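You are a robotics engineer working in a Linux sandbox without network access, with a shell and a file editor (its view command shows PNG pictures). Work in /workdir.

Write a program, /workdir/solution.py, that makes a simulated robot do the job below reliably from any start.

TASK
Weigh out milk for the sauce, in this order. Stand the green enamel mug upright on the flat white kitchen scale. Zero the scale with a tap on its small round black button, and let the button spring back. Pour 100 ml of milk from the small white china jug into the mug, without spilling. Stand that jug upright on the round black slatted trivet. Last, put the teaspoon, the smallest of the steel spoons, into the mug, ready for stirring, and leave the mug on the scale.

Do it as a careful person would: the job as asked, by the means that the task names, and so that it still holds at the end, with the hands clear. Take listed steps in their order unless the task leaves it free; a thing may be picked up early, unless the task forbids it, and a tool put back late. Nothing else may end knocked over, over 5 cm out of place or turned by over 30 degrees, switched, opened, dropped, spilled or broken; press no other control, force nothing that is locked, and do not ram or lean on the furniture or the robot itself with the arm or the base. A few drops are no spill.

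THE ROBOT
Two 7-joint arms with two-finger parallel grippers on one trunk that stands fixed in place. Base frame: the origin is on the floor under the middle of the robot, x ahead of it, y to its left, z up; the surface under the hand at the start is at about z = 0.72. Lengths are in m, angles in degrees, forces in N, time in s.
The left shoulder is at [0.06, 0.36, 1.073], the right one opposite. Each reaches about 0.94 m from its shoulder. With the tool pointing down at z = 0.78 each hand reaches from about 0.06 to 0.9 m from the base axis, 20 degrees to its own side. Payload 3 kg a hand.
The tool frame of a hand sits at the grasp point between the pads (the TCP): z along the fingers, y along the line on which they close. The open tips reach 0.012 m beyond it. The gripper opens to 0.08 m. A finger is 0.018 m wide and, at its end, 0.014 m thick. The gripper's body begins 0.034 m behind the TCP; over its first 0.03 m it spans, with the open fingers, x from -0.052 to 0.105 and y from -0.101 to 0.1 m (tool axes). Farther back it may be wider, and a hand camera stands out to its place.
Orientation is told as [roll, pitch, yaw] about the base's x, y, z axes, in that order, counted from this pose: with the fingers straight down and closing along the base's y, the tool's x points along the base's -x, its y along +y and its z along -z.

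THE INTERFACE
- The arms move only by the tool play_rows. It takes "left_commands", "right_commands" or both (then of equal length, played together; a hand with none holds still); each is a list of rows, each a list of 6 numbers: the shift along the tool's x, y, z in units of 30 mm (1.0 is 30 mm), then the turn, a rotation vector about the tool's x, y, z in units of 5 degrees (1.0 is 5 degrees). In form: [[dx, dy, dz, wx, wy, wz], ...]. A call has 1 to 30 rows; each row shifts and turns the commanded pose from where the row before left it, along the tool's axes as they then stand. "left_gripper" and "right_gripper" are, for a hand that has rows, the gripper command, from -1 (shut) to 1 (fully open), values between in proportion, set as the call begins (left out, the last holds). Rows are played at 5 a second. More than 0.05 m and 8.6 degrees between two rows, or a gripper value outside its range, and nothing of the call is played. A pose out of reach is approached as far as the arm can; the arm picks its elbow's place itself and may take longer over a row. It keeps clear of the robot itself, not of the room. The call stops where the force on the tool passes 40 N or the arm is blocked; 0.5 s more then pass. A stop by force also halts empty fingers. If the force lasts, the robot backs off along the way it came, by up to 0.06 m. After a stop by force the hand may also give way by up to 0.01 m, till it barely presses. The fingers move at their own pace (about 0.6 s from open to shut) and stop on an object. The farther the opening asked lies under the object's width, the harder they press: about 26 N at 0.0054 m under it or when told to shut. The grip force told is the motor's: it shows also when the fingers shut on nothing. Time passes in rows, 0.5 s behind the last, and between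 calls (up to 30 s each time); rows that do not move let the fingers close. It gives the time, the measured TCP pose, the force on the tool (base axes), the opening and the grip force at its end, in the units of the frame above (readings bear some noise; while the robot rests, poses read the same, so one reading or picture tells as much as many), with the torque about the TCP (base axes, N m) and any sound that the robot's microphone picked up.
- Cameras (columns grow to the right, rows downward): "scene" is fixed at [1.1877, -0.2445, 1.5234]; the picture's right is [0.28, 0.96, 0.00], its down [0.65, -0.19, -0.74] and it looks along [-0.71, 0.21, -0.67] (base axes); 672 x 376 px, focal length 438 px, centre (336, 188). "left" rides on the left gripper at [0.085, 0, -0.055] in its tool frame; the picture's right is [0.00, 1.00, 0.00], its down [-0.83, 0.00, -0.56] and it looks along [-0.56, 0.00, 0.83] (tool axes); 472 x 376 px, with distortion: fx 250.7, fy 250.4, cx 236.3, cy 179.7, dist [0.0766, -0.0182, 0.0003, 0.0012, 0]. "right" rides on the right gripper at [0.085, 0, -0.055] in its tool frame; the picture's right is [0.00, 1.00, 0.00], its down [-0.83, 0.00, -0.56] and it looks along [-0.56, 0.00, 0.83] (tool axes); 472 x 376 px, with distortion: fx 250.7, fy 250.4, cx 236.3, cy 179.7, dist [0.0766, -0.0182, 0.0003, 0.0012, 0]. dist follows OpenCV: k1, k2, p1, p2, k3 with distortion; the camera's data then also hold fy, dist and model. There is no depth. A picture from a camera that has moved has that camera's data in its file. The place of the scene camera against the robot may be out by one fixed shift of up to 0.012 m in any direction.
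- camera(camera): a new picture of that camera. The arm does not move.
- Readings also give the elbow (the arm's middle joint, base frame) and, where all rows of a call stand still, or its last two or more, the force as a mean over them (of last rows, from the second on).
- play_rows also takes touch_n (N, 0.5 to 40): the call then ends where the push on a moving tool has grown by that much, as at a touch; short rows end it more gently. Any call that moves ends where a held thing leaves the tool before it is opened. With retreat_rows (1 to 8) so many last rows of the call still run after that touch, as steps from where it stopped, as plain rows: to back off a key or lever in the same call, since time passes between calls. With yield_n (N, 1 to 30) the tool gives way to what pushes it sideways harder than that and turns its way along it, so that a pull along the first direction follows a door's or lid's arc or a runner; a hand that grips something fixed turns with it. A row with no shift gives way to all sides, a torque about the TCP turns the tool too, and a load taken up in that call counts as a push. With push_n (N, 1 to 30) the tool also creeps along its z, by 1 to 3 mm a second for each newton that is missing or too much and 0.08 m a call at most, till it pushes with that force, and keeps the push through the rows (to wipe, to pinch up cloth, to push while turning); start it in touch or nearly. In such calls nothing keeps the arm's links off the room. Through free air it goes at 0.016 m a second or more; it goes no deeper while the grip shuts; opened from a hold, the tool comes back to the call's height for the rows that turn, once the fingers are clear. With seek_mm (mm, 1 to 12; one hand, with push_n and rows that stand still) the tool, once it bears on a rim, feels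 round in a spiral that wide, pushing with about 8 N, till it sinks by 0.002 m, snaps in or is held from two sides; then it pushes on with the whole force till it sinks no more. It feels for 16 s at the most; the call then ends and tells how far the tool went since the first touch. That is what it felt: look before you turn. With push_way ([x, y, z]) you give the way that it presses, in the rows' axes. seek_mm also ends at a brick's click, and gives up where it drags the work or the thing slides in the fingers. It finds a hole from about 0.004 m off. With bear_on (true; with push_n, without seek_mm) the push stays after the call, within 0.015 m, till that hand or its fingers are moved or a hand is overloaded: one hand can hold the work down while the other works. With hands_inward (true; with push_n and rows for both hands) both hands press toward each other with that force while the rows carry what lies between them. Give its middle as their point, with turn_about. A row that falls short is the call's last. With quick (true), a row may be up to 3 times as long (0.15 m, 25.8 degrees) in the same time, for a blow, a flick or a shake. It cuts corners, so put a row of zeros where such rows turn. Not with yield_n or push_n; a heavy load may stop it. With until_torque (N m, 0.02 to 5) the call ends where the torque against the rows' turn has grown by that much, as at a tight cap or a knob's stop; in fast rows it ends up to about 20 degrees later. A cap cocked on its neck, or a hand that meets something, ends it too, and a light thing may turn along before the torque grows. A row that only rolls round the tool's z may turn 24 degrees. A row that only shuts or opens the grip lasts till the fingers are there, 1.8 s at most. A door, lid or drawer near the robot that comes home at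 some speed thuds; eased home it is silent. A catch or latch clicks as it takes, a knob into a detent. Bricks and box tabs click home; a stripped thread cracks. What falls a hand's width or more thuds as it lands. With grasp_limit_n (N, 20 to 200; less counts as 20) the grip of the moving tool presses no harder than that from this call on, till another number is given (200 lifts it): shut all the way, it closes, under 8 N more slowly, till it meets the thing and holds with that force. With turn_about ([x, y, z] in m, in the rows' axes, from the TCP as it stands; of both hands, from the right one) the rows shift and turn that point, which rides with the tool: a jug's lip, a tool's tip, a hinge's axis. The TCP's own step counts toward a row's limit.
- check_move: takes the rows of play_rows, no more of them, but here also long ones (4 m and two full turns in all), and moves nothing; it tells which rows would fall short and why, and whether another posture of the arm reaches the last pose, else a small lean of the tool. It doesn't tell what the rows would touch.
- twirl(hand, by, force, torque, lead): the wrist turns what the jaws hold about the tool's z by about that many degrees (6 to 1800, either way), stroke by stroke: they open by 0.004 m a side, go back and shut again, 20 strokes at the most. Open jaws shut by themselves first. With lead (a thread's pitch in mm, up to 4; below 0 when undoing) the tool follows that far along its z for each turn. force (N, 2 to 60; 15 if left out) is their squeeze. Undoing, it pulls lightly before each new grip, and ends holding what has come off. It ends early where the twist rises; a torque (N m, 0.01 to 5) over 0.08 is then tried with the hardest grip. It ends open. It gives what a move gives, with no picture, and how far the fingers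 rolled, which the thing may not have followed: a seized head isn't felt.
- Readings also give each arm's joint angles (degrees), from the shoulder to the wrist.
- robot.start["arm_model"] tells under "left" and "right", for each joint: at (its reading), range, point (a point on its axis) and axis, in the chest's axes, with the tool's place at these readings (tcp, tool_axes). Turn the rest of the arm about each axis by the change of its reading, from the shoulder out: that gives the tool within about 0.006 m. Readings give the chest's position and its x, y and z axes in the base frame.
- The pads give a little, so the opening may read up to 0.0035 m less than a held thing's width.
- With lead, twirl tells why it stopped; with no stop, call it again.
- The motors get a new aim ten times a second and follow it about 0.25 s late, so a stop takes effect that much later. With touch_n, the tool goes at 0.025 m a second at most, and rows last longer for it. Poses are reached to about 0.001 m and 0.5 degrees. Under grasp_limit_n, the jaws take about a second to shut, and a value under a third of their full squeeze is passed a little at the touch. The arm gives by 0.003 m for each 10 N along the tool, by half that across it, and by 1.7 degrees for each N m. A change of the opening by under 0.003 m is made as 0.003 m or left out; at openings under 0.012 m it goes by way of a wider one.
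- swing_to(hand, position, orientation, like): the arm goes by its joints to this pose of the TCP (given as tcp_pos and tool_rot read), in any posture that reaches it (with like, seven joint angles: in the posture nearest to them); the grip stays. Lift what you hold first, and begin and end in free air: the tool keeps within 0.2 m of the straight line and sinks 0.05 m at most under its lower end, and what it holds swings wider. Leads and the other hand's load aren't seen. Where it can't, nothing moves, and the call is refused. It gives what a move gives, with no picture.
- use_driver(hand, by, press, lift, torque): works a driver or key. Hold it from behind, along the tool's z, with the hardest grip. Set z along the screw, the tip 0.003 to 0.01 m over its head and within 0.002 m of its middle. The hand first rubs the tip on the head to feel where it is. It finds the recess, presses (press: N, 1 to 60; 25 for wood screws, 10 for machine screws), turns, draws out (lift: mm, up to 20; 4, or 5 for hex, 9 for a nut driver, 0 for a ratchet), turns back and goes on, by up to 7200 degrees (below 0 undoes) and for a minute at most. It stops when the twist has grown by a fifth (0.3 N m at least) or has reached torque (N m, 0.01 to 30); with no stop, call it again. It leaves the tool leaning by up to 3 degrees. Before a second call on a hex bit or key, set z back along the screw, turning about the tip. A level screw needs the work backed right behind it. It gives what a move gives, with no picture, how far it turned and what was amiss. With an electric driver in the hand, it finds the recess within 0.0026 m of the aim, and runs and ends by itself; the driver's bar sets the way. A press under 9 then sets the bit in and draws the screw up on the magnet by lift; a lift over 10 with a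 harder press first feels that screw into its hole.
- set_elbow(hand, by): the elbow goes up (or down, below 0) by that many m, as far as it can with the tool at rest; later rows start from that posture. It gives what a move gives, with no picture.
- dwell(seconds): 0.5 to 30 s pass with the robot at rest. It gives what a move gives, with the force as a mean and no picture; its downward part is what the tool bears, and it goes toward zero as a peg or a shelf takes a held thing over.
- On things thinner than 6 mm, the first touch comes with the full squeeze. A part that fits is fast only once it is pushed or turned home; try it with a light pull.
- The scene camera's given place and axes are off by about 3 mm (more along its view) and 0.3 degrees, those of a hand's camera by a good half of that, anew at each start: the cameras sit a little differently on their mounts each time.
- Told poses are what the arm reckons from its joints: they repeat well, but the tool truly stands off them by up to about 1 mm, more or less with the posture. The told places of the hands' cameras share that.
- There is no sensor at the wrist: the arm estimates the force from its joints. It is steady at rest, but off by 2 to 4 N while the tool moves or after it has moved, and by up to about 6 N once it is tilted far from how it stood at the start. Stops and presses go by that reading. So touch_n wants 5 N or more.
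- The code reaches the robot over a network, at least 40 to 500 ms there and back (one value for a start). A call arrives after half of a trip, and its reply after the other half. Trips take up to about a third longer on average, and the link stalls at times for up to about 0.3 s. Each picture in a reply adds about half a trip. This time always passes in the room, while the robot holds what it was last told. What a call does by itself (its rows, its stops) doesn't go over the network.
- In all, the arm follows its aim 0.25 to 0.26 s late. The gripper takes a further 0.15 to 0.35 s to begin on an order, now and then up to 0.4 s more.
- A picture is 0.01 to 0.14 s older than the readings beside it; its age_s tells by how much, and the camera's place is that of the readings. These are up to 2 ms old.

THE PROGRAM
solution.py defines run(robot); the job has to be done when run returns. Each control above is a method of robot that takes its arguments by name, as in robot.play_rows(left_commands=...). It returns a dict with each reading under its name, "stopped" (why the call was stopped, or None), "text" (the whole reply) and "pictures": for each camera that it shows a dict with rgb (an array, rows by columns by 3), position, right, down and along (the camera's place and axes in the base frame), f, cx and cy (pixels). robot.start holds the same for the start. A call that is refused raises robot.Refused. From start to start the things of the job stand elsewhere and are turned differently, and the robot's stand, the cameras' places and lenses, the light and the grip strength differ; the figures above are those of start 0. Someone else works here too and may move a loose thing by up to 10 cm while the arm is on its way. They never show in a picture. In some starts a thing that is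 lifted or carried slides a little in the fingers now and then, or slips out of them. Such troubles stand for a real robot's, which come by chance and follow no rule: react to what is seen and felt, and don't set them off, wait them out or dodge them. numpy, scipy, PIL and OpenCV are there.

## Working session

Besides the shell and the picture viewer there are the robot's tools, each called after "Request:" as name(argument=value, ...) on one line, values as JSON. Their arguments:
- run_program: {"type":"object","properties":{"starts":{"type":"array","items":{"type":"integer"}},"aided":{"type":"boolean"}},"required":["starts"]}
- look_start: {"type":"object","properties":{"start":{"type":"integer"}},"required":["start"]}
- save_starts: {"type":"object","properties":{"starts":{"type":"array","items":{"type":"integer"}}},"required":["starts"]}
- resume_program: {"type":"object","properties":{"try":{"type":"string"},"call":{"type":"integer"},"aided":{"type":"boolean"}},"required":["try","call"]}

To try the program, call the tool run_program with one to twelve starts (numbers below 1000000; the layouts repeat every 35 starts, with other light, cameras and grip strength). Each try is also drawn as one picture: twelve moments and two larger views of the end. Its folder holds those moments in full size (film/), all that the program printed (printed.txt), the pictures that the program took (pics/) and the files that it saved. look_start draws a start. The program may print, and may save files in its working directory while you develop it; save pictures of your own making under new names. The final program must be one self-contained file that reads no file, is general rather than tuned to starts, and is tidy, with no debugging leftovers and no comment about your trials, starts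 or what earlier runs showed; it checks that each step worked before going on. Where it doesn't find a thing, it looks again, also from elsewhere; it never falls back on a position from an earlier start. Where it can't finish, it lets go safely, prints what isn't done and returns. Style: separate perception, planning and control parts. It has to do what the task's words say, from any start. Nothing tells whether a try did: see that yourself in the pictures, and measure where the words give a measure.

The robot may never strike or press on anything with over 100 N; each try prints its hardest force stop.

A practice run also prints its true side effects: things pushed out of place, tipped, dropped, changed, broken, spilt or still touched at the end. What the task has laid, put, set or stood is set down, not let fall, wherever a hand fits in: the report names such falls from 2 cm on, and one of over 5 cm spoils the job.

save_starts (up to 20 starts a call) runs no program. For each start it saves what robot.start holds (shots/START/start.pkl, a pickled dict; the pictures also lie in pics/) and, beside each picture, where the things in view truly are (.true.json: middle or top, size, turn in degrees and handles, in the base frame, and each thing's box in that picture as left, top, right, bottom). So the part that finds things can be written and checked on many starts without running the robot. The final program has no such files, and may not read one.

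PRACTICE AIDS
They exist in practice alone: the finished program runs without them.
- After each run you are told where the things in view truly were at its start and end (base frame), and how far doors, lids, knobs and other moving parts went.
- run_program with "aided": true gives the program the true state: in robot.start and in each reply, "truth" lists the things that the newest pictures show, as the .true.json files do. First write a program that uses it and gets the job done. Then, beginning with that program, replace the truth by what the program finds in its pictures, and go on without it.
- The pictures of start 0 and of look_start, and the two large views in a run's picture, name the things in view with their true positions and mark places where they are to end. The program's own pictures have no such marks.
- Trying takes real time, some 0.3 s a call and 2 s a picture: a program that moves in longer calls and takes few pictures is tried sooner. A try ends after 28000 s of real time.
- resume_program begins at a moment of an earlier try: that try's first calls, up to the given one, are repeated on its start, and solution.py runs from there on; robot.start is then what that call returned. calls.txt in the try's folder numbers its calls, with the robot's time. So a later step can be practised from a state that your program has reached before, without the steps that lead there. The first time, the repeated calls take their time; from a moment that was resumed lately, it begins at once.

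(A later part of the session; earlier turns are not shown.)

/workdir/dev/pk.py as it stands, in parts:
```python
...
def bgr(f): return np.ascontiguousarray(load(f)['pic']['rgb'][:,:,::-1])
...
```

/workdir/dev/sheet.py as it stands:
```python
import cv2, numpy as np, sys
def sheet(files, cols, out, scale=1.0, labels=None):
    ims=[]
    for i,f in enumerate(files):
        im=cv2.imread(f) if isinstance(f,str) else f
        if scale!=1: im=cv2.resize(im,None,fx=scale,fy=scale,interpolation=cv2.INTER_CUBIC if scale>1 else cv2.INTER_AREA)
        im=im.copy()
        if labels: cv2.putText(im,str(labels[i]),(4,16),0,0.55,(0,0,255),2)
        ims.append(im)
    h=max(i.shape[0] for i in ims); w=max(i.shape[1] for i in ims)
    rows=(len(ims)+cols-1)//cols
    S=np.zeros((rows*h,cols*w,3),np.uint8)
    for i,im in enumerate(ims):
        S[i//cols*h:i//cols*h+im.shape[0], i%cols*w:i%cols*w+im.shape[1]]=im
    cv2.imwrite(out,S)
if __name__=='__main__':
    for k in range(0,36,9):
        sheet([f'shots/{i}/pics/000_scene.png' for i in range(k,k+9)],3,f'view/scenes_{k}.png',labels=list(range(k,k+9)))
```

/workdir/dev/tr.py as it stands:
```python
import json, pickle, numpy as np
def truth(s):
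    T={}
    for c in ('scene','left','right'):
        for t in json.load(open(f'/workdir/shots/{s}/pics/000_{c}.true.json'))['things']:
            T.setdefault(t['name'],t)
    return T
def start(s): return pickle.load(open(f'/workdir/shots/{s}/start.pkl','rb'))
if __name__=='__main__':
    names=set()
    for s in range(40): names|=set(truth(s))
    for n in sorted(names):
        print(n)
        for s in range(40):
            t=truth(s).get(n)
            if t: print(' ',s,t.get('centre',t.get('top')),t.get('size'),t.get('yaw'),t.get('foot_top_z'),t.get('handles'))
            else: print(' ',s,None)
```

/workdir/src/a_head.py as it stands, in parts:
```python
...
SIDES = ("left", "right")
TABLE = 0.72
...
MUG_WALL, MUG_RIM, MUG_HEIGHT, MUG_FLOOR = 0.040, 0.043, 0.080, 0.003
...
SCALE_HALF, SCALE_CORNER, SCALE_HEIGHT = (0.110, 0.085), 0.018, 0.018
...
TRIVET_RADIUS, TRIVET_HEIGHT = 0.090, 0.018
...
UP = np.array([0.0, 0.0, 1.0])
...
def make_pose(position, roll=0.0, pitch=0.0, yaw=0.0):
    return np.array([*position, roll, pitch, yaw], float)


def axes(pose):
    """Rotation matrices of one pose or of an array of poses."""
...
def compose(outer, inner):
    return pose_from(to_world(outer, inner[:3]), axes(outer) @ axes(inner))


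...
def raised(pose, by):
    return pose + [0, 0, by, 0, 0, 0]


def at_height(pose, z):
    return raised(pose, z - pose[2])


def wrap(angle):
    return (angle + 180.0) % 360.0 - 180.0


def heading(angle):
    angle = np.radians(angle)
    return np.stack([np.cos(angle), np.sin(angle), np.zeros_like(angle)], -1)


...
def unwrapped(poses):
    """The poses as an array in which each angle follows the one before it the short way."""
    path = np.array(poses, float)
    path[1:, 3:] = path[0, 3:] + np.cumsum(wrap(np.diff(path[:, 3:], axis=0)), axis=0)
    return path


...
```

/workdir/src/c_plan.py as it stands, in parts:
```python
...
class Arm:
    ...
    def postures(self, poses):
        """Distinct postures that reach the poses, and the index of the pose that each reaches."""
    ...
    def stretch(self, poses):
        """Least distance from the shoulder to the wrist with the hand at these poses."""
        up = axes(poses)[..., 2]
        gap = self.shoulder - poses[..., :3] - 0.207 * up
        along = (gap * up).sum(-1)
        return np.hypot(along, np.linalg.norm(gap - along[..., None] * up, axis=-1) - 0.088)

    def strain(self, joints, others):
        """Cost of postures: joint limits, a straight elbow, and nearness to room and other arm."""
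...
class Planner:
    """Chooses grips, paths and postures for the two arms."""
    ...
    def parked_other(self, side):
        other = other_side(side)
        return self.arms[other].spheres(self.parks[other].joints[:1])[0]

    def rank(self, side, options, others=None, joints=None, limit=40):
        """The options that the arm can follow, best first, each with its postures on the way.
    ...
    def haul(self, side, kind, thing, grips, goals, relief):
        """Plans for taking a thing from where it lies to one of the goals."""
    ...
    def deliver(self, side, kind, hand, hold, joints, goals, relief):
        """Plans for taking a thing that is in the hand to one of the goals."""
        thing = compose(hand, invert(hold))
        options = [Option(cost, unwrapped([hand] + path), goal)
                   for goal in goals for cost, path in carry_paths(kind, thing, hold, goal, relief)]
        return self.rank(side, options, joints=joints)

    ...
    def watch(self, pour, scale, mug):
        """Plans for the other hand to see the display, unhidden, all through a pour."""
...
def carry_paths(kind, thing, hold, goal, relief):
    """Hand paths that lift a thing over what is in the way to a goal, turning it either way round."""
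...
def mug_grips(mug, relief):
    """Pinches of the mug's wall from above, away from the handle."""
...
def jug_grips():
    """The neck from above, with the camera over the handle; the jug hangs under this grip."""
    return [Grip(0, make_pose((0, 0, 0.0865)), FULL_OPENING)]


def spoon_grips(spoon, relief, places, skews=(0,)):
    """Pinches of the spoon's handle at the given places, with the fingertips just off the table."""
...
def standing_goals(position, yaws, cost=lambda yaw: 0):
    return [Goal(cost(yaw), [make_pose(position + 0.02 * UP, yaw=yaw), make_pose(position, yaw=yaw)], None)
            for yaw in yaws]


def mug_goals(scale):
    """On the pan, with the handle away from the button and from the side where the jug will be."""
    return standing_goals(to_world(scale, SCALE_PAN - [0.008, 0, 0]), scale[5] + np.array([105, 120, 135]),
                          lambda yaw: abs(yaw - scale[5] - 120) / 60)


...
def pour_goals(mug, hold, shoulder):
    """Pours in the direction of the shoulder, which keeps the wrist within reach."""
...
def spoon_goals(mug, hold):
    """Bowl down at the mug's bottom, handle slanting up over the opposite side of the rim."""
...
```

```bash
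mkdir -p /workdir/dev && cd /workdir && cat > dev/lib.py <<'EOF'
"""Load the program's parts into one namespace, plus helpers that use the truth."""
import glob, sys, numpy as np
sys.path.insert(0,'/workdir/dev')
def load(parts='abcd'):
    ns={'__name__':'prog'}
    for f in sorted(glob.glob('/workdir/src/*.py')):
        if f.split('/')[-1][0] in parts: exec(compile(open(f).read(),f,'exec'),ns)
    exec(compile(open('/workdir/dev/truthlib.py').read(),'truthlib','exec'),ns)
    return ns
EOF
cat > dev/truthlib.py <<'EOF'

TRUE_NAMES = {"mug": "enamel mug", "jug": "milk jug", "spoon": "teaspoon", "scale": "kitchen scale", "trivet": "trivet"}


def true_pose(T, kind):
    t = T.get(TRUE_NAMES[kind])
    if t is None:
        return None
    yaw = t["yaw"]
    if kind == "trivet":
        c = t.get("centre", t.get("top"))
        return make_pose((c[0], c[1], TABLE))
    c, foot = np.array(t["centre"], float), t["foot_top_z"][0]
    if kind == "mug":
        c = c - 0.016 * heading(yaw)
    if kind == "jug":
        c, yaw = c - 0.0175 * heading(yaw), yaw + 180
    if kind == "scale":
        yaw += 90
    return make_pose((c[0], c[1], foot), yaw=wrap(yaw))


def true_relief(T):
    relief = Relief()
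    P = relief.places
    for name, t in T.items():
        if "foot_top_z" not in t or name in ("enamel mug", "milk jug", "teaspoon") or t["foot_top_z"][0] > 0.76:
            continue
        local = (P - [*t["centre"][:2], 0]) @ axes(make_pose((0, 0, 0), yaw=t["yaw"]))
        a, b = t["size"][0] / 2, t["size"][1] / 2
        top = t["foot_top_z"][1]
        if abs(a - b) < 0.006:
            inside = np.hypot(local[..., 0], local[..., 1]) < a
        else:
            inside = (np.abs(local[..., 0]) < a) & (np.abs(local[..., 1]) < b)
        if name == "ladle":
            inside &= (local[..., 0] > a - 0.08) | (np.abs(local[..., 1]) < 0.012)
        relief.heights[inside] = np.maximum(relief.heights[inside], top)
    pan = T["kitchen scale"]["centre"]
    relief.clear[:] = (relief.heights <= TABLE) & (P[..., 0] > pan[0] - 0.42) & (P[..., 1] < pan[1] + 0.52)
    return relief
EOF
cat > src/b2_relief.py <<'EOF'


class Relief:
    """Heights of what stands on the table, and where its top is seen to be bare."""

    CELL = 0.005
    CORNER = np.array([0.1, -0.8])
    SHAPE = (200, 320)
    places = np.dstack([*(np.indices(SHAPE) * CELL + CORNER[:, None, None]), np.zeros(SHAPE)])

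    def __init__(self):
        self.heights = np.full(self.SHAPE, TABLE)
        self.clear = np.zeros(self.SHAPE, bool)

    def cells(self, points):
        index = np.round((np.asarray(points)[..., :2] - self.CORNER) / self.CELL).astype(int)
        return tuple(np.moveaxis(np.clip(index, 0, np.array(self.SHAPE) - 1), -1, 0))

    def with_things(self, things):
        """A copy that also holds the given things, with sloping margins around everything."""
        full = Relief()
        full.heights = self.heights.copy()
        for kind, pose in things.items():
            local = (self.places - pose[:3] * [1, 1, 0]) @ axes(make_pose((0, 0, 0), yaw=pose[5]))
            for x, radius, top in FOOTPRINTS[kind]:
                inside = np.hypot(local[..., 0] - x, local[..., 1]) < radius
                full.heights[inside] = np.maximum(full.heights[inside], pose[2] + top)
        full.clear = self.clear & (full.heights <= self.heights)
        offsets = np.hypot(*(np.indices((9, 9)) - 4)) * self.CELL
        full.heights = ndimage.grey_dilation(full.heights, structure=-4 * np.maximum(0, offsets - 0.003))
        return full

    def gap(self, points):
        """Least height of the points over what is under them."""
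        return (points[:, 2] - self.heights[self.cells(points)]).min()

    def highest(self, a, b, half_width):
        """The greatest height near the straight way from a to b."""
        line = a[:2] + np.linspace(0, 1, 25)[:, None] * (b[:2] - a[:2])
        return ndimage.maximum_filter(self.heights, int(2 * half_width / self.CELL))[self.cells(line)].max()

    def free_spots(self, radius):
        """Places on a coarse grid with bare table all around."""
        room = ndimage.distance_transform_edt(ndimage.binary_closing(self.clear, iterations=1)) * self.CELL
        return self.places[::8, ::8][room[::8, ::8] > radius] + TABLE * UP
EOF
cat >> src/a_head.py <<'EOF'
# Discs (x, radius, height) that cover each thing, seen from above.
FOOTPRINTS = {
    "mug": [(0, MUG_RIM, MUG_HEIGHT), (0.050, 0.012, 0.074), (0.066, 0.012, 0.07)],
    "jug": [(0, 0.039, 0.1), (-0.046, 0.012, 0.092), (-0.064, 0.012, 0.087)],
    "spoon": [(x, 0.008, 0.012) for x in np.arange(-0.065, 0.03, 0.01)] + [(0.048, 0.02, 0.014)],
    "scale": [(x, SCALE_HALF[1] + 0.005, SCALE_HEIGHT) for x in (-0.035, 0, 0.035)],
    "trivet": [(0, TRIVET_RADIUS, TRIVET_HEIGHT)],
}
EOF
cat > dev/t_plan.py <<'EOF'
import sys,time; from lib import load
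globals().update(load('abc'))
from tr import truth,start
np.set_printoptions(precision=3,suppress=True,linewidth=200)
def best(ps): return min(ps,key=lambda p:p.cost) if ps else None
def desc(p): return 'NONE' if p is None else f'{p.side[0]}{p.cost:.1f}'
for s in map(int,sys.argv[1:]):
    T=truth(s); st=start(s); t0=time.time()
    P=Planner(st); base=true_relief(T)
    th={k:true_pose(T,k) for k in TRUE_NAMES}
    def rel(*ex): return base.with_things({k:v for k,v in th.items() if k not in ex})
    out=[s,th['scale'][:2]]
    r=rel('mug'); grips=mug_grips(th['mug'],r)
    ps=[best(P.haul(sd,'mug',th['mug'],grips,lambda g:mug_goals(th['scale']),r)) for sd in SIDES]
    out+=['mug']+[desc(p) for p in ps]; p=best([p for p in ps if p])
    th['mug']=(p.choice[1] if p else mug_goals(th['scale'])[1]).poses[-1]
    r=rel(); ps=[best(P.tap(sd,th['scale'],r)) for sd in SIDES]; out+=['tap']+[desc(p) for p in ps]
    p=best([p for p in ps if p]); out+=[p.path[-1][3:]]
    r=rel('jug'); out+=['pour']
    for sd in SIDES:
        pl=P.haul(sd,'jug',th['jug'],jug_grips(),lambda g:pour_goals(th['mug'],g.hand,P.arms[sd].shoulder),r)
        out.append(desc(best(pl)))
        for p in pl[:3]:
            w=best(P.watch(p,th['scale'],th['mug']))
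            out.append('w'+desc(w))
            if w:
                i=-len(POUR_TILTS)-1
                d=best(P.deliver(sd,'jug',p.path[i],p.choice[0].hand,p.joints[i],standing_goals(th['trivet'][:3]+TRIVET_HEIGHT*UP,range(0,360,20)),r))
                out.append('t'+desc(d)); break
    th['jug']=raised(th['trivet'],TRIVET_HEIGHT)
    r=rel('spoon'); grips=spoon_grips(th['spoon'],r,(-0.046,))
    ps=[best(P.haul(sd,'spoon',th['spoon'],grips[:8],lambda g:spoon_goals(th['mug'],g.hand),r)) for sd in SIDES]
    out+=['spoon']+[desc(p) for p in ps]+[round(grips[0].cost,1)]
    print(*out,f'{time.time()-t0:.0f}s',flush=True)
EOF
cd dev && timeout 550 python t_plan.py 0 1 2
```

```text
Traceback (most recent call last):
  File "/workdir/dev/t_plan.py", line 9, in <module>
    P=Planner(st); base=true_relief(T)
                        ~~~~~~~~~~~^^^
  File "truthlib", line 39, in true_relief
KeyError: 'kitchen scale'
```

```bash
cd /workdir/dev && python -c "
from tr import *
import collections
c=collections.Counter()
for s in range(35):
    T=truth(s); c.update(T.keys())
print(c)
print(truth(0))
"
```

```text
Counter({'enamel mug': 35, 'kitchen scale pan': 35, 'kitchen scale tare button': 35, 'milk jug': 35, 'trivet': 35, 'teaspoon': 35, 'groundnut bowl': 35, 'ladle': 35, 'serving spoon': 31, 'salt dish': 28, 'mortar': 27, 'kitchen scale': 24, 'bowl of boiled managu': 17, 'pestle': 12, 'lid': 4, 'utensil crock': 3, 'groundnut paste jar': 1})
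{'enamel mug': {'name': 'enamel mug', 'centre': [0.486, 0.269, 0.76], 'size': [0.118, 0.086, 0.08], 'yaw': -173.0, 'tilt': 0, 'foot_top_z': [0.72, 0.8], 'handles': [[0.43, 0.263, 0.771]], 'box': [436, 171, 476, 216]}, 'kitchen scale pan': {'name': 'kitchen scale pan', 'top': [0.793, 0.095, 0.738], 'size': [0.146, 0.14], 'yaw': -90.0}, 'kitchen scale tare button': {'name': 'kitchen scale tare button', 'centre': [0.689, 0.04, 0.739], 'handles': [[0.689, 0.04, 0.741]], 'moves': 'slides', 'axis': [0.0, 0.0, -1.0], 'now': -0.0, 'shut_open': [0.0, 0.002], 'box': [394, 276, 402, 284]}, 'milk jug': {'name': 'milk jug', 'centre': [0.439, 0.046, 0.77], 'size': [0.115, 0.075, 0.1], 'yaw': -140.0, 'tilt': 0, 'foot_top_z': [0.72, 0.82], 'handles': [[0.399, 0.012, 0.784]], 'box': [343, 172, 385, 217]}, 'trivet': {'name': 'trivet', 'top': [0.566, -0.355, 0.738], 'size': [0.122, 0.122], 'yaw': 111.0}, 'teaspoon': {'name': 'teaspoon', 'centre': [0.486, 0.389, 0.727], 'size': [0.14, 0.029, 0.014], 'yaw': -141.0, 'tilt': 0, 'foot_top_z': [0.72, 0.734], 'handles': [[0.501, 0.401, 0.727]], 'box': [475, 181, 516, 203]}, 'groundnut bowl': {'name': 'groundnut bowl', 'centre': [0.725, -0.1, 0.754], 'size': [0.15, 0.148, 0.068], 'yaw': 180.0, 'tilt': 0, 'foot_top_z': [0.72, 0.788], 'box': [303, 266, 379, 335]}, 'ladle': {'name': 'ladle', 'centre': [0.81, 0.35, 0.764], 'size': [0.309, 0.082, 0.087], 'yaw': 180.0, 'tilt': 0, 'foot_top_z': [0.72, 0.807], 'handles': [[0.866, 0.349, 0.737]], 'box': [507, 223, 612, 351]}}
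```

```bash
cd /workdir/dev && python - <<'EOF'
import re
s=open('truthlib.py').read()
s=s.replace('''def true_pose(T, kind):
    t = T.get(TRUE_NAMES[kind])
''','''CLUSTER = {"kitchen scale": (-0.018, 0, 0.17, 0.22, -90, 0.738), "ladle": (0.017, 0.255, 0.309, 0.082, 180, 0.807),
           "groundnut bowl": (-0.068, -0.195, 0.15, 0.148, 180, 0.788), "mortar": (0.082, -0.22, 0.13, 0.127, 180, 0.81),
           "serving spoon": (0.017, 0.155, 0.268, 0.057, 180, 0.742), "salt dish": (0.042, -0.365, 0.09, 0.088, 180, 0.766),
           "pestle": (0.132, -0.015, 0.15, 0.04, 90, 0.759), "utensil crock": (0.257, 0.125, 0.11, 0.11, 0, 0.88),
           "bowl of boiled managu": (0.0, -0.55, 0.2, 0.2, 0, 0.8)}


def completed(T):
    T = dict(T)
    pan = T["kitchen scale pan"]["top"]
    for name, (dx, dy, a, b, yaw, top) in CLUSTER.items():
        T.setdefault(name, {"centre": [pan[0] + dx, pan[1] + dy, 0], "size": [a, b], "yaw": yaw, "foot_top_z": [TABLE, top]})
    return T


def true_pose(T, kind):
    t = T.get(TRUE_NAMES[kind])
''')
open('truthlib.py','w').write(s)
s=open('t_plan.py').read().replace("T=truth(s);","T=completed(truth(s));")
open('t_plan.py','w').write(s)
EOF
python -c "
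from tr import *
for s in range(35):
    T=truth(s); p=T['kitchen scale pan']['top']
    for n in ('bowl of boiled managu','pestle','lid','utensil crock','salt dish'):
        if n in T and s<12: print(s,n,np.round(np.array(T[n]['centre'])-p,3),T[n]['size'],T[n]['yaw'],T[n]['foot_top_z'])
"
timeout 550 python t_plan.py 0 1 2
```

```text
1 pestle [ 0.132 -0.015  0.001] [0.151, 0.039, 0.039] -85.0 [0.72, 0.759]
1 utensil crock [0.257 0.125 0.062] [0.125, 0.122, 0.16] 180.0 [0.72, 0.88]
1 salt dish [ 0.042 -0.365  0.005] [0.09, 0.088, 0.046] 180.0 [0.72, 0.766]
2 salt dish [ 0.042 -0.365  0.005] [0.09, 0.088, 0.046] 180.0 [0.72, 0.766]
4 bowl of boiled managu [ 0.012 -0.545  0.022] [0.2, 0.197, 0.08] 180.0 [0.72, 0.8]
4 pestle [ 0.132 -0.015  0.001] [0.151, 0.039, 0.039] -85.0 [0.72, 0.759]
4 utensil crock [0.257 0.125 0.062] [0.125, 0.122, 0.16] 180.0 [0.72, 0.88]
4 salt dish [ 0.042 -0.365  0.005] [0.09, 0.088, 0.046] 180.0 [0.72, 0.766]
5 salt dish [ 0.042 -0.365  0.005] [0.09, 0.088, 0.046] 180.0 [0.72, 0.766]
6 pestle [ 0.132 -0.015  0.001] [0.151, 0.039, 0.039] -85.0 [0.72, 0.759]
6 salt dish [ 0.042 -0.365  0.005] [0.09, 0.088, 0.046] 180.0 [0.72, 0.766]
7 bowl of boiled managu [ 0.012 -0.545  0.022] [0.2, 0.197, 0.08] 180.0 [0.72, 0.8]
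7 salt dish [ 0.042 -0.365  0.005] [0.09, 0.088, 0.046] 180.0 [0.72, 0.766]
9 salt dish [ 0.042 -0.365  0.005] [0.09, 0.088, 0.046] 180.0 [0.72, 0.766]
10 salt dish [ 0.042 -0.365  0.005] [0.09, 0.088, 0.046] 180.0 [0.72, 0.766]
11 bowl of boiled managu [ 0.012 -0.545  0.022] [0.2, 0.197, 0.08] 180.0 [0.72, 0.8]
11 pestle [ 0.132 -0.015  0.001] [0.151, 0.039, 0.039] -85.0 [0.72, 0.759]
11 lid [ 0.192 -0.61   0.085] [0.074, 0.073, 0.02] -100.0 [0.813, 0.833]
11 salt dish [ 0.042 -0.365  0.005] [0.09, 0.088, 0.046] 180.0 [0.72, 0.766]
0 [0.775 0.095] mug l0.5 r2.3 tap l0.8 r0.8 [-11.   0.  50.] pour l1.9 wr5.5 tNONE NONE spoon l2.4 NONE 0.0 4s
1 [0.625 0.095] mug l0.8 r0.5 tap l0.8 r0.6 [-11.   0.  50.] pour l0.6 wr5.6 tNONE r0.6 wl5.4 tr4.0 spoon l2.3 r4.0 0.4 5s
2 [0.725 0.145] mug l0.0 r1.8 tap l0.8 r0.8 [-11.   0.   0.] pour l7.3 wr4.3 tl7.0 NONE spoon l1.1 NONE 0.0 4s
```

```bash
cd /workdir/dev && export OMP_NUM_THREADS=1 OPENBLAS_NUM_THREADS=1; (timeout 550 python t_plan.py $(seq 3 18) > /tmp/p1.txt &  timeout 550 python t_plan.py $(seq 19 34) > /tmp/p2.txt; wait); cat /tmp/p1.txt /tmp/p2.txt
```

```text
3 [0.825 0.045] mug l2.5 NONE tap l0.9 r0.8 [-11.   0.  50.] pour NONE NONE spoon NONE NONE 0.4 2s
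4 [0.625 0.145] mug l0.2 r0.2 tap l0.8 r0.6 [-11.   0.  50.] pour l0.5 wr5.6 tNONE r0.7 wl5.5 tr2.2 spoon l7.7 NONE 0.0 5s
5 [0.625 0.145] mug l0.3 r0.2 tap l0.8 r0.6 [-11.   0.  50.] pour l0.7 wr5.6 tNONE r0.7 wl5.5 tr3.3 spoon l19.1 NONE 17.4 5s
6 [0.625 0.195] mug l8.4 r1.1 tap l0.8 r0.8 [-11.   0.  60.] pour l2.0 wr6.0 tl0.2 r1.3 wl5.6 tr3.2 spoon NONE NONE 0.0 5s
7 [0.625 0.145] mug l0.4 r0.3 tap l0.8 r0.6 [-11.   0.  50.] pour l1.0 wr5.6 tNONE r1.4 wl5.5 tr9.0 spoon NONE r4.4 0.0 5s
8 [0.825 0.045] mug l1.7 NONE tap l0.9 r0.8 [-11.   0.  50.] pour NONE NONE spoon NONE NONE 0.0 2s
9 [0.725 0.045] mug l0.3 r0.3 tap l0.8 r0.6 [-11.   0.  20.] pour l1.8 wr5.3 tNONE r1.7 wl4.8 tr3.7 spoon l1.3 r2.5 0.0 5s
10 [0.625 0.145] mug l0.7 r0.7 tap l0.8 r0.6 [-11.   0.  50.] pour l1.3 wr5.6 tl0.7 r2.4 wl5.5 tr1.5 spoon l3.5 NONE 0.0 5s
11 [0.625 0.095] mug l1.0 r1.1 tap l0.8 r0.6 [-11.   0.  50.] pour l3.5 wr5.6 tl3.7 NONE spoon l5.3 r2.4 0.0 4s
12 [0.675 0.095] mug l0.3 r0.3 tap l0.8 r0.7 [-11.   0.  50.] pour l0.7 wr5.6 tNONE r0.7 wl5.2 tr2.6 spoon l8.7 NONE 0.0 5s
13 [0.625 0.145] mug l0.5 r2.2 tap l0.8 r0.6 [-11.   0.  50.] pour l3.5 wr5.6 tl0.3 r1.9 wl5.5 tr4.1 spoon l0.8 r1.2 0.0 6s
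14 [0.625 0.195] mug l0.6 r0.4 tap l0.8 r0.7 [-11.   0.  50.] pour l2.4 wr6.0 tNONE r1.5 wl5.6 tr2.3 spoon l5.7 NONE 2.5 5s
15 [0.675 0.195] mug l3.7 r2.6 tap l0.7 r0.8 [-11.   0.   0.] pour l1.1 wr5.6 tNONE NONE spoon NONE NONE 0.0 4s
16 [0.675 0.095] mug l0.2 r0.5 tap l0.8 r0.7 [-11.   0.  50.] pour l1.1 wr5.6 tNONE r1.9 wl5.3 tr1.2 spoon l8.8 NONE 0.0 5s
17 [0.625 0.095] mug l1.1 r1.1 tap l0.8 r0.6 [-11.   0.  50.] pour l1.1 wr5.6 tNONE r6.1 wl5.4 tr1.0 spoon NONE NONE 0.0 5s
18 [0.675 0.145] mug l0.9 r0.9 tap l0.8 r0.7 [-11.   0.  50.] pour l1.2 wr5.6 tl5.6 r3.0 wl5.4 tr4.8 spoon NONE NONE 0.0 6s
19 [0.725 0.145] mug l0.4 r2.0 tap l0.8 r0.8 [-11.   0.   0.] pour l0.6 wr5.6 tNONE NONE spoon l0.8 NONE 0.0 4s
20 [0.775 0.095] mug l0.3 r2.1 tap l0.8 r0.8 [-11.   0.  50.] pour NONE NONE spoon l2.5 NONE 0.0 3s
21 [0.625 0.195] mug l1.0 r1.2 tap l0.8 r0.7 [-11.   0.  50.] pour l1.7 wr6.0 tl0.2 r1.3 wl5.6 tNONE spoon NONE NONE 0.0 5s
22 [0.625 0.095] mug l2.6 r0.8 tap l0.8 r0.6 [-11.   0.  50.] pour l1.3 wr5.6 tNONE r3.4 wl5.4 tr4.7 spoon l8.9 NONE 2.3 5s
23 [0.625 0.195] mug l0.2 r0.3 tap l0.8 r0.7 [-11.   0.  50.] pour l1.7 wr5.6 tNONE r2.1 wl5.6 tr4.0 spoon NONE NONE 0.0 5s
24 [0.625 0.195] mug l2.1 r1.0 tap l0.8 r0.7 [-11.   0.  50.] pour l0.8 wr5.6 tl0.4 r1.1 wl5.6 tr1.5 spoon l0.9 r3.2 0.0 5s
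25 [0.625 0.195] mug l1.0 r1.2 tap l0.8 r0.7 [-11.   0.  50.] pour l1.8 wr5.6 tNONE r8.8 wl5.6 tNONE spoon NONE NONE 0.0 5s
26 [0.625 0.145] mug l0.3 r0.4 tap l0.8 r0.6 [-11.   0.  50.] pour l1.1 wr5.6 tNONE r4.8 wl5.5 tr4.6 spoon l0.8 r1.2 0.0 5s
27 [0.825 0.145] mug l0.7 NONE tap l0.7 r2.3 [-11.   0.   0.] pour l0.9 wr5.6 tNONE NONE spoon l4.8 NONE 0.0 3s
28 [0.625 0.145] mug l1.1 r1.1 tap l0.8 r0.6 [-11.   0.  50.] pour l7.4 wr5.6 tNONE r1.5 wl5.5 tr8.3 spoon NONE NONE 0.0 5s
29 [0.625 0.195] mug l1.0 r3.1 tap l0.8 r0.7 [-11.   0.  50.] pour l1.2 wr5.6 tl0.3 r3.0 wl5.2 tr6.8 spoon NONE NONE 0.0 5s
30 [0.675 0.145] mug l1.1 r1.3 tap l0.8 r0.7 [-11.   0.  50.] pour l0.8 wr5.6 tl0.3 r0.9 wl5.1 tr6.8 spoon l0.6 NONE 0.0 5s
31 [0.675 0.145] mug l0.2 r0.4 tap l0.8 r0.7 [-11.   0.  50.] pour l0.5 wr5.6 tNONE r0.6 wl5.2 tr0.7 spoon NONE NONE 0.0 5s
32 [0.625 0.145] mug l1.4 r1.0 tap l0.8 r0.6 [-11.   0.  50.] pour l1.6 wr5.6 tNONE r9.6 wl5.5 tr6.8 spoon l0.8 r1.1 0.0 5s
33 [0.725 0.145] mug l1.1 r3.3 tap l0.8 r0.8 [-11.   0.   0.] pour l0.7 wr5.6 tNONE NONE spoon l8.6 NONE 0.0 4s
34 [0.675 0.195] mug l0.8 r4.3 tap l0.7 r0.8 [-11.   0.   0.] pour l1.2 wr5.6 tNONE NONE spoon l4.2 NONE 0.0 4s
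```

```bash
cd /workdir/dev && cat > t_sp.py <<'EOF'
import sys,time; from lib import load
globals().update(load('abc'))
from tr import truth,start
np.set_printoptions(precision=3,suppress=True,linewidth=200)
for s in map(int,sys.argv[1:]):
    T=completed(truth(s)); st=start(s); t0=time.time()
    P=Planner(st); base=true_relief(T)
    th={k:true_pose(T,k) for k in TRUE_NAMES}
    def rel(*ex): return base.with_things({k:v for k,v in th.items() if k not in ex})
    th['mug']=mug_goals(th['scale'])[1].poses[-1]
    th['jug']=raised(th['trivet'],TRIVET_HEIGHT)
    r=rel('spoon'); grips=spoon_grips(th['spoon'],r,(-0.046,))
    print(s,th['spoon'],th['mug'])
    for g in grips[:6]:
        goals=spoon_goals(th['mug'],g.hand)
        opts=[]
        grasp=compose(th['spoon'],g.hand)
        for goal in goals:
            for c,path in carry_paths('spoon',th['spoon'],g.hand,goal,r):
                opts.append(Option(c,unwrapped([at_height(grasp,1.0),grasp]+path),goal))
        pl=P.rank('left',opts,limit=400)
        print(g.hand,round(g.cost,2),len(goals),sorted({round(x.poses[-1][4]) for x in goals}),[(round(p.cost,1),round(p.choice.poses[-1][5]),round(p.choice.poses[-1][4])) for p in pl[:6]])
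EOF
python t_sp.py 6 17 3
```

```text
6 [ 0.274  0.546  0.72   0.     0.    74.   ] [  0.635   0.195   0.738   0.      0.    120.   ]
[ -0.048   0.      0.014   0.    -10.      0.   ] 0.0 72 [56, 62, 68, 74] []
[ -0.048   0.      0.014   0.     10.    180.   ] 0.0 54 [62, 68, 74] []
[ -0.05    0.      0.015   0.    -20.      0.   ] 0.4 72 [56, 62, 68, 74] []
[ -0.05    0.      0.015   0.     20.    180.   ] 0.4 72 [56, 62, 68, 74] []
[-0.046  0.     0.013  0.     0.     0.   ] 0.4 36 [68, 74] []
[ -0.046   0.      0.013   0.     -0.    180.   ] 0.4 36 [68, 74] []
17 [ 0.375  0.417  0.72   0.     0.    -7.   ] [  0.635   0.095   0.738   0.      0.    120.   ]
[ -0.048   0.      0.014   0.    -10.      0.   ] 0.0 72 [56, 62, 68, 74] []
[ -0.048   0.      0.014   0.     10.    180.   ] 0.0 54 [62, 68, 74] []
[ -0.05    0.      0.015   0.    -20.      0.   ] 0.4 72 [56, 62, 68, 74] []
[ -0.05    0.      0.015   0.     20.    180.   ] 0.4 72 [56, 62, 68, 74] []
[-0.046  0.     0.013  0.     0.     0.   ] 0.4 36 [68, 74] []
[ -0.046   0.      0.013   0.     -0.    180.   ] 0.4 36 [68, 74] []
3 [   0.595    0.276    0.72     0.       0.    -172.   ] [  0.835   0.045   0.738   0.      0.    120.   ]
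[ -0.046   0.      0.013   0.     -0.    180.   ] 0.4 36 [68, 74] []
[ -0.046   0.      0.015  -8.     -0.    180.   ] 2.0 36 [68, 74] []
[ -0.046   0.      0.015   8.     -0.    180.   ] 2.0 36 [68, 74] []
[ -0.048   0.      0.017  -8.     10.    180.   ] 15.74 54 [62, 68, 74] []
[ -0.048   0.      0.014   0.     10.    180.   ] 16.55 54 [62, 68, 74] []
[ -0.048   0.      0.017   8.     10.    180.   ] 18.62 54 [62, 68, 74] []
```

```bash
cd /workdir/dev && cat >> t_sp.py <<'EOF'
    arm=P.arms['left']; others=P.parked_other('left')
    g=grips[0]; goals=spoon_goals(th['mug'],g.hand)
    grasp=compose(th['spoon'],g.hand)
    q,o=arm.postures(grasp[None]); print('grasp',grasp,np.sort(arm.strain(q,others))[:5])
    q,o=arm.postures(at_height(grasp,1.0)[None]); print('appr',np.sort(arm.strain(q,others))[:5], np.degrees(q[np.argsort(arm.strain(q,others))[:3]]))
    for goal in goals[:18:2]:
        h=compose(goal.poses[-1],g.hand); q,o=arm.postures(h[None])
        if len(q):
            st_=arm.strain(q,others); i=st_.argmin(); print(h,round(arm.stretch(h),3),st_[i].round(1),np.degrees(q[i]).round())
        else: print(h,round(arm.stretch(h),3))
EOF
python t_sp.py 6 17 3 | grep -v '\[\]$'
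```

```text
6 [ 0.274  0.546  0.72   0.     0.    74.   ] [  0.635   0.195   0.738   0.      0.    120.   ]
grasp [  0.261   0.5     0.734   0.    -10.     74.   ] [0.238 0.238 1.376 2.395 3.541]
[ 0.604  0.195  0.842  0.    46.     0.   ] 0.65 0.0 [-15.  58.  40.  77. -17.  99.  28.]
[ 0.611  0.175  0.842  0.    46.    40.   ] 0.597 0.0 [-5. 43. 16. 94. 24. 77. 38.]
[ 0.63   0.164  0.842  0.    46.    80.   ] 0.516 0.0 [-11.  35.  21. 112.  48.  49.  50.]
[  0.651   0.168   0.842   0.     46.    120.   ] 0.456 0.0 [ -6.  31.  23. 119.  91.  21.  46.]
[  0.664   0.184   0.842   0.     46.    160.   ] 0.445 0.1 [ -32.   43.   44.  114. -146.   15.  -65.]
[   0.664    0.206    0.842    0.      46.    -160.   ] 0.45 0.0 [ -14.   33.   31.  120. -112.   38.  -51.]
[   0.651    0.222    0.842    0.      46.    -120.   ] 0.5 0.0 [ -5.  36.  30. 113. -79.  64. -42.]
[  0.63    0.226   0.842   0.     46.    -80.   ] 0.581 0.0 [-12.  52.  47.  94. -65.  96. -23.]
[  0.611   0.215   0.842   0.     46.    -40.   ] 0.643 0.0 [-11.  60.  46.  77. -44. 108.   2.]
17 [ 0.375  0.417  0.72   0.     0.    -7.   ] [  0.635   0.095   0.738   0.      0.    120.   ]
grasp [  0.327   0.423   0.734   0.    -10.     -7.   ] [0.002 0.049 0.069 0.265 0.325]
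appr [13.064 13.28  38.237 38.695] [[-152.202   75.727  129.778  173.25   -51.949   70.486   16.281]
 [  29.171  -77.236  -51.39   173.035  -53.385   72.072   17.387]
 [ 127.459   69.207 -137.297  173.531   50.057   68.473  -57.795]]
[ 0.604  0.095  0.842  0.    46.     0.   ] 0.677 0.0 [ -5.  65.  43.  66. -16. 102.  35.]
[ 0.611  0.075  0.842  0.    46.    40.   ] 0.614 0.0 [-9. 51. 33. 90. 14. 72. 51.]
[ 0.63   0.064  0.842  0.    46.    80.   ] 0.533 0.0 [-11.  41.  33. 109.  42.  39.  60.]
[  0.651   0.068   0.842   0.     46.    120.   ] 0.484 0.0 [-17.  46.  50. 111.  83.  -1.  48.]
[  0.664   0.084   0.842   0.     46.    160.   ] 0.479 0.0 [ -17.   44.   39.  109. -134.   19.  -67.]
[   0.664    0.106    0.842    0.      46.    -160.   ] 0.49 0.0 [ -13.   43.   44.  114. -107.   52.  -56.]
[   0.651    0.122    0.842    0.      46.    -120.   ] 0.551 0.0 [-15.  60.  61. 101. -95.  93. -41.]
[  0.63    0.126   0.842   0.     46.    -80.   ] 0.632 0.0 [ -8.  71.  65.  78. -79. 115. -18.]
[  0.611   0.115   0.842   0.     46.    -40.   ] 0.685 0.0 [  1.  70.  50.  59. -45. 115.   6.]
3 [   0.595    0.276    0.72     0.       0.    -172.   ] [  0.835   0.045   0.738   0.      0.    120.   ]
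grasp [ 0.641  0.282  0.733  0.    -0.     8.   ] [0.002 0.004 0.009 0.024 0.027]
appr [0.    0.001 0.003 0.005 0.006] [[-12.877  11.339  21.345 115.734  -5.087  53.797  19.122]
 [  2.623  10.631   5.176 115.774  -1.182  53.646  16.436]
 [-27.048  13.016  36.285 115.629  -9.46   54.192  22.121]]
[  0.825   0.045   0.851   0.    -68.    180.   ] 0.97
[   0.828    0.039    0.851    0.     -68.    -140.   ] 0.872
[   0.833    0.035    0.851    0.     -68.    -100.   ] 0.742
[  0.84    0.037   0.851   0.    -68.    -60.   ] 0.656 0.0 [  -5.   68.   39.   69.   71.   21. -125.]
[  0.844   0.042   0.851   0.    -68.    -20.   ] 0.661 13.2 [  -8.   72.   44.   65. -160.   18.  119.]
[  0.844   0.048   0.851   0.    -68.     20.   ] 0.66 7.3 [  -1.   72.   47.   70. -133.   65.  114.]
[  0.84    0.053   0.851   0.    -68.     60.   ] 0.756
[  0.833   0.055   0.851   0.    -68.    100.   ] 0.885
[  0.828   0.051   0.851   0.    -68.    140.   ] 0.976
```

```bash
cd /workdir && python -c "
import sys; sys.path.insert(0,'dev')
from sheet import sheet
from pk import *
fs=['runs/003_start0/hand0_right.pkl','runs/003_start0/hand0_scene.pkl','runs/003_start0/home_right.pkl','runs/003_start0/mug2_left.pkl']
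sheet([bgr(f) for f in fs],2,'view/a.png',1.4,labels=[f.split('/')[-1] for f in fs])
for f in fs:
    p=load(f)['pic']; print(f,{k:np.round(v,3) for k,v in p.items() if k in ('position','right','down','along','f','cx','cy')})
"
```

```text
runs/003_start0/hand0_right.pkl {'position': array([ 0.378, -0.236,  1.054]), 'right': array([-0.942,  0.336, -0.006]), 'down': array([0.028, 0.094, 0.995]), 'along': array([ 0.336,  0.937, -0.098]), 'f': np.float64(250.7), 'cx': np.float64(236.3), 'cy': np.float64(179.7)}
runs/003_start0/hand0_scene.pkl {'position': array([ 1.188, -0.244,  1.523]), 'right': array([0.281, 0.96 , 0.   ]), 'down': array([ 0.646, -0.189, -0.74 ]), 'along': array([-0.71 ,  0.208, -0.672]), 'f': np.float64(438.4), 'cx': np.float64(336.0), 'cy': np.float64(188.0)}
runs/003_start0/home_right.pkl {'position': array([ 0.452, -0.126,  0.916]), 'right': array([-0.994, -0.103, -0.026]), 'down': array([-0.072,  0.469,  0.88 ]), 'along': array([-0.078,  0.877, -0.474]), 'f': np.float64(250.7), 'cx': np.float64(236.3), 'cy': np.float64(179.7)}
runs/003_start0/mug2_left.pkl {'position': array([0.462, 0.465, 0.855]), 'right': array([ 0.992,  0.122, -0.005]), 'down': array([ 0.057, -0.429,  0.901]), 'along': array([ 0.108, -0.895, -0.433]), 'f': np.float64(250.7), 'cx': np.float64(236.3), 'cy': np.float64(179.7)}
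```

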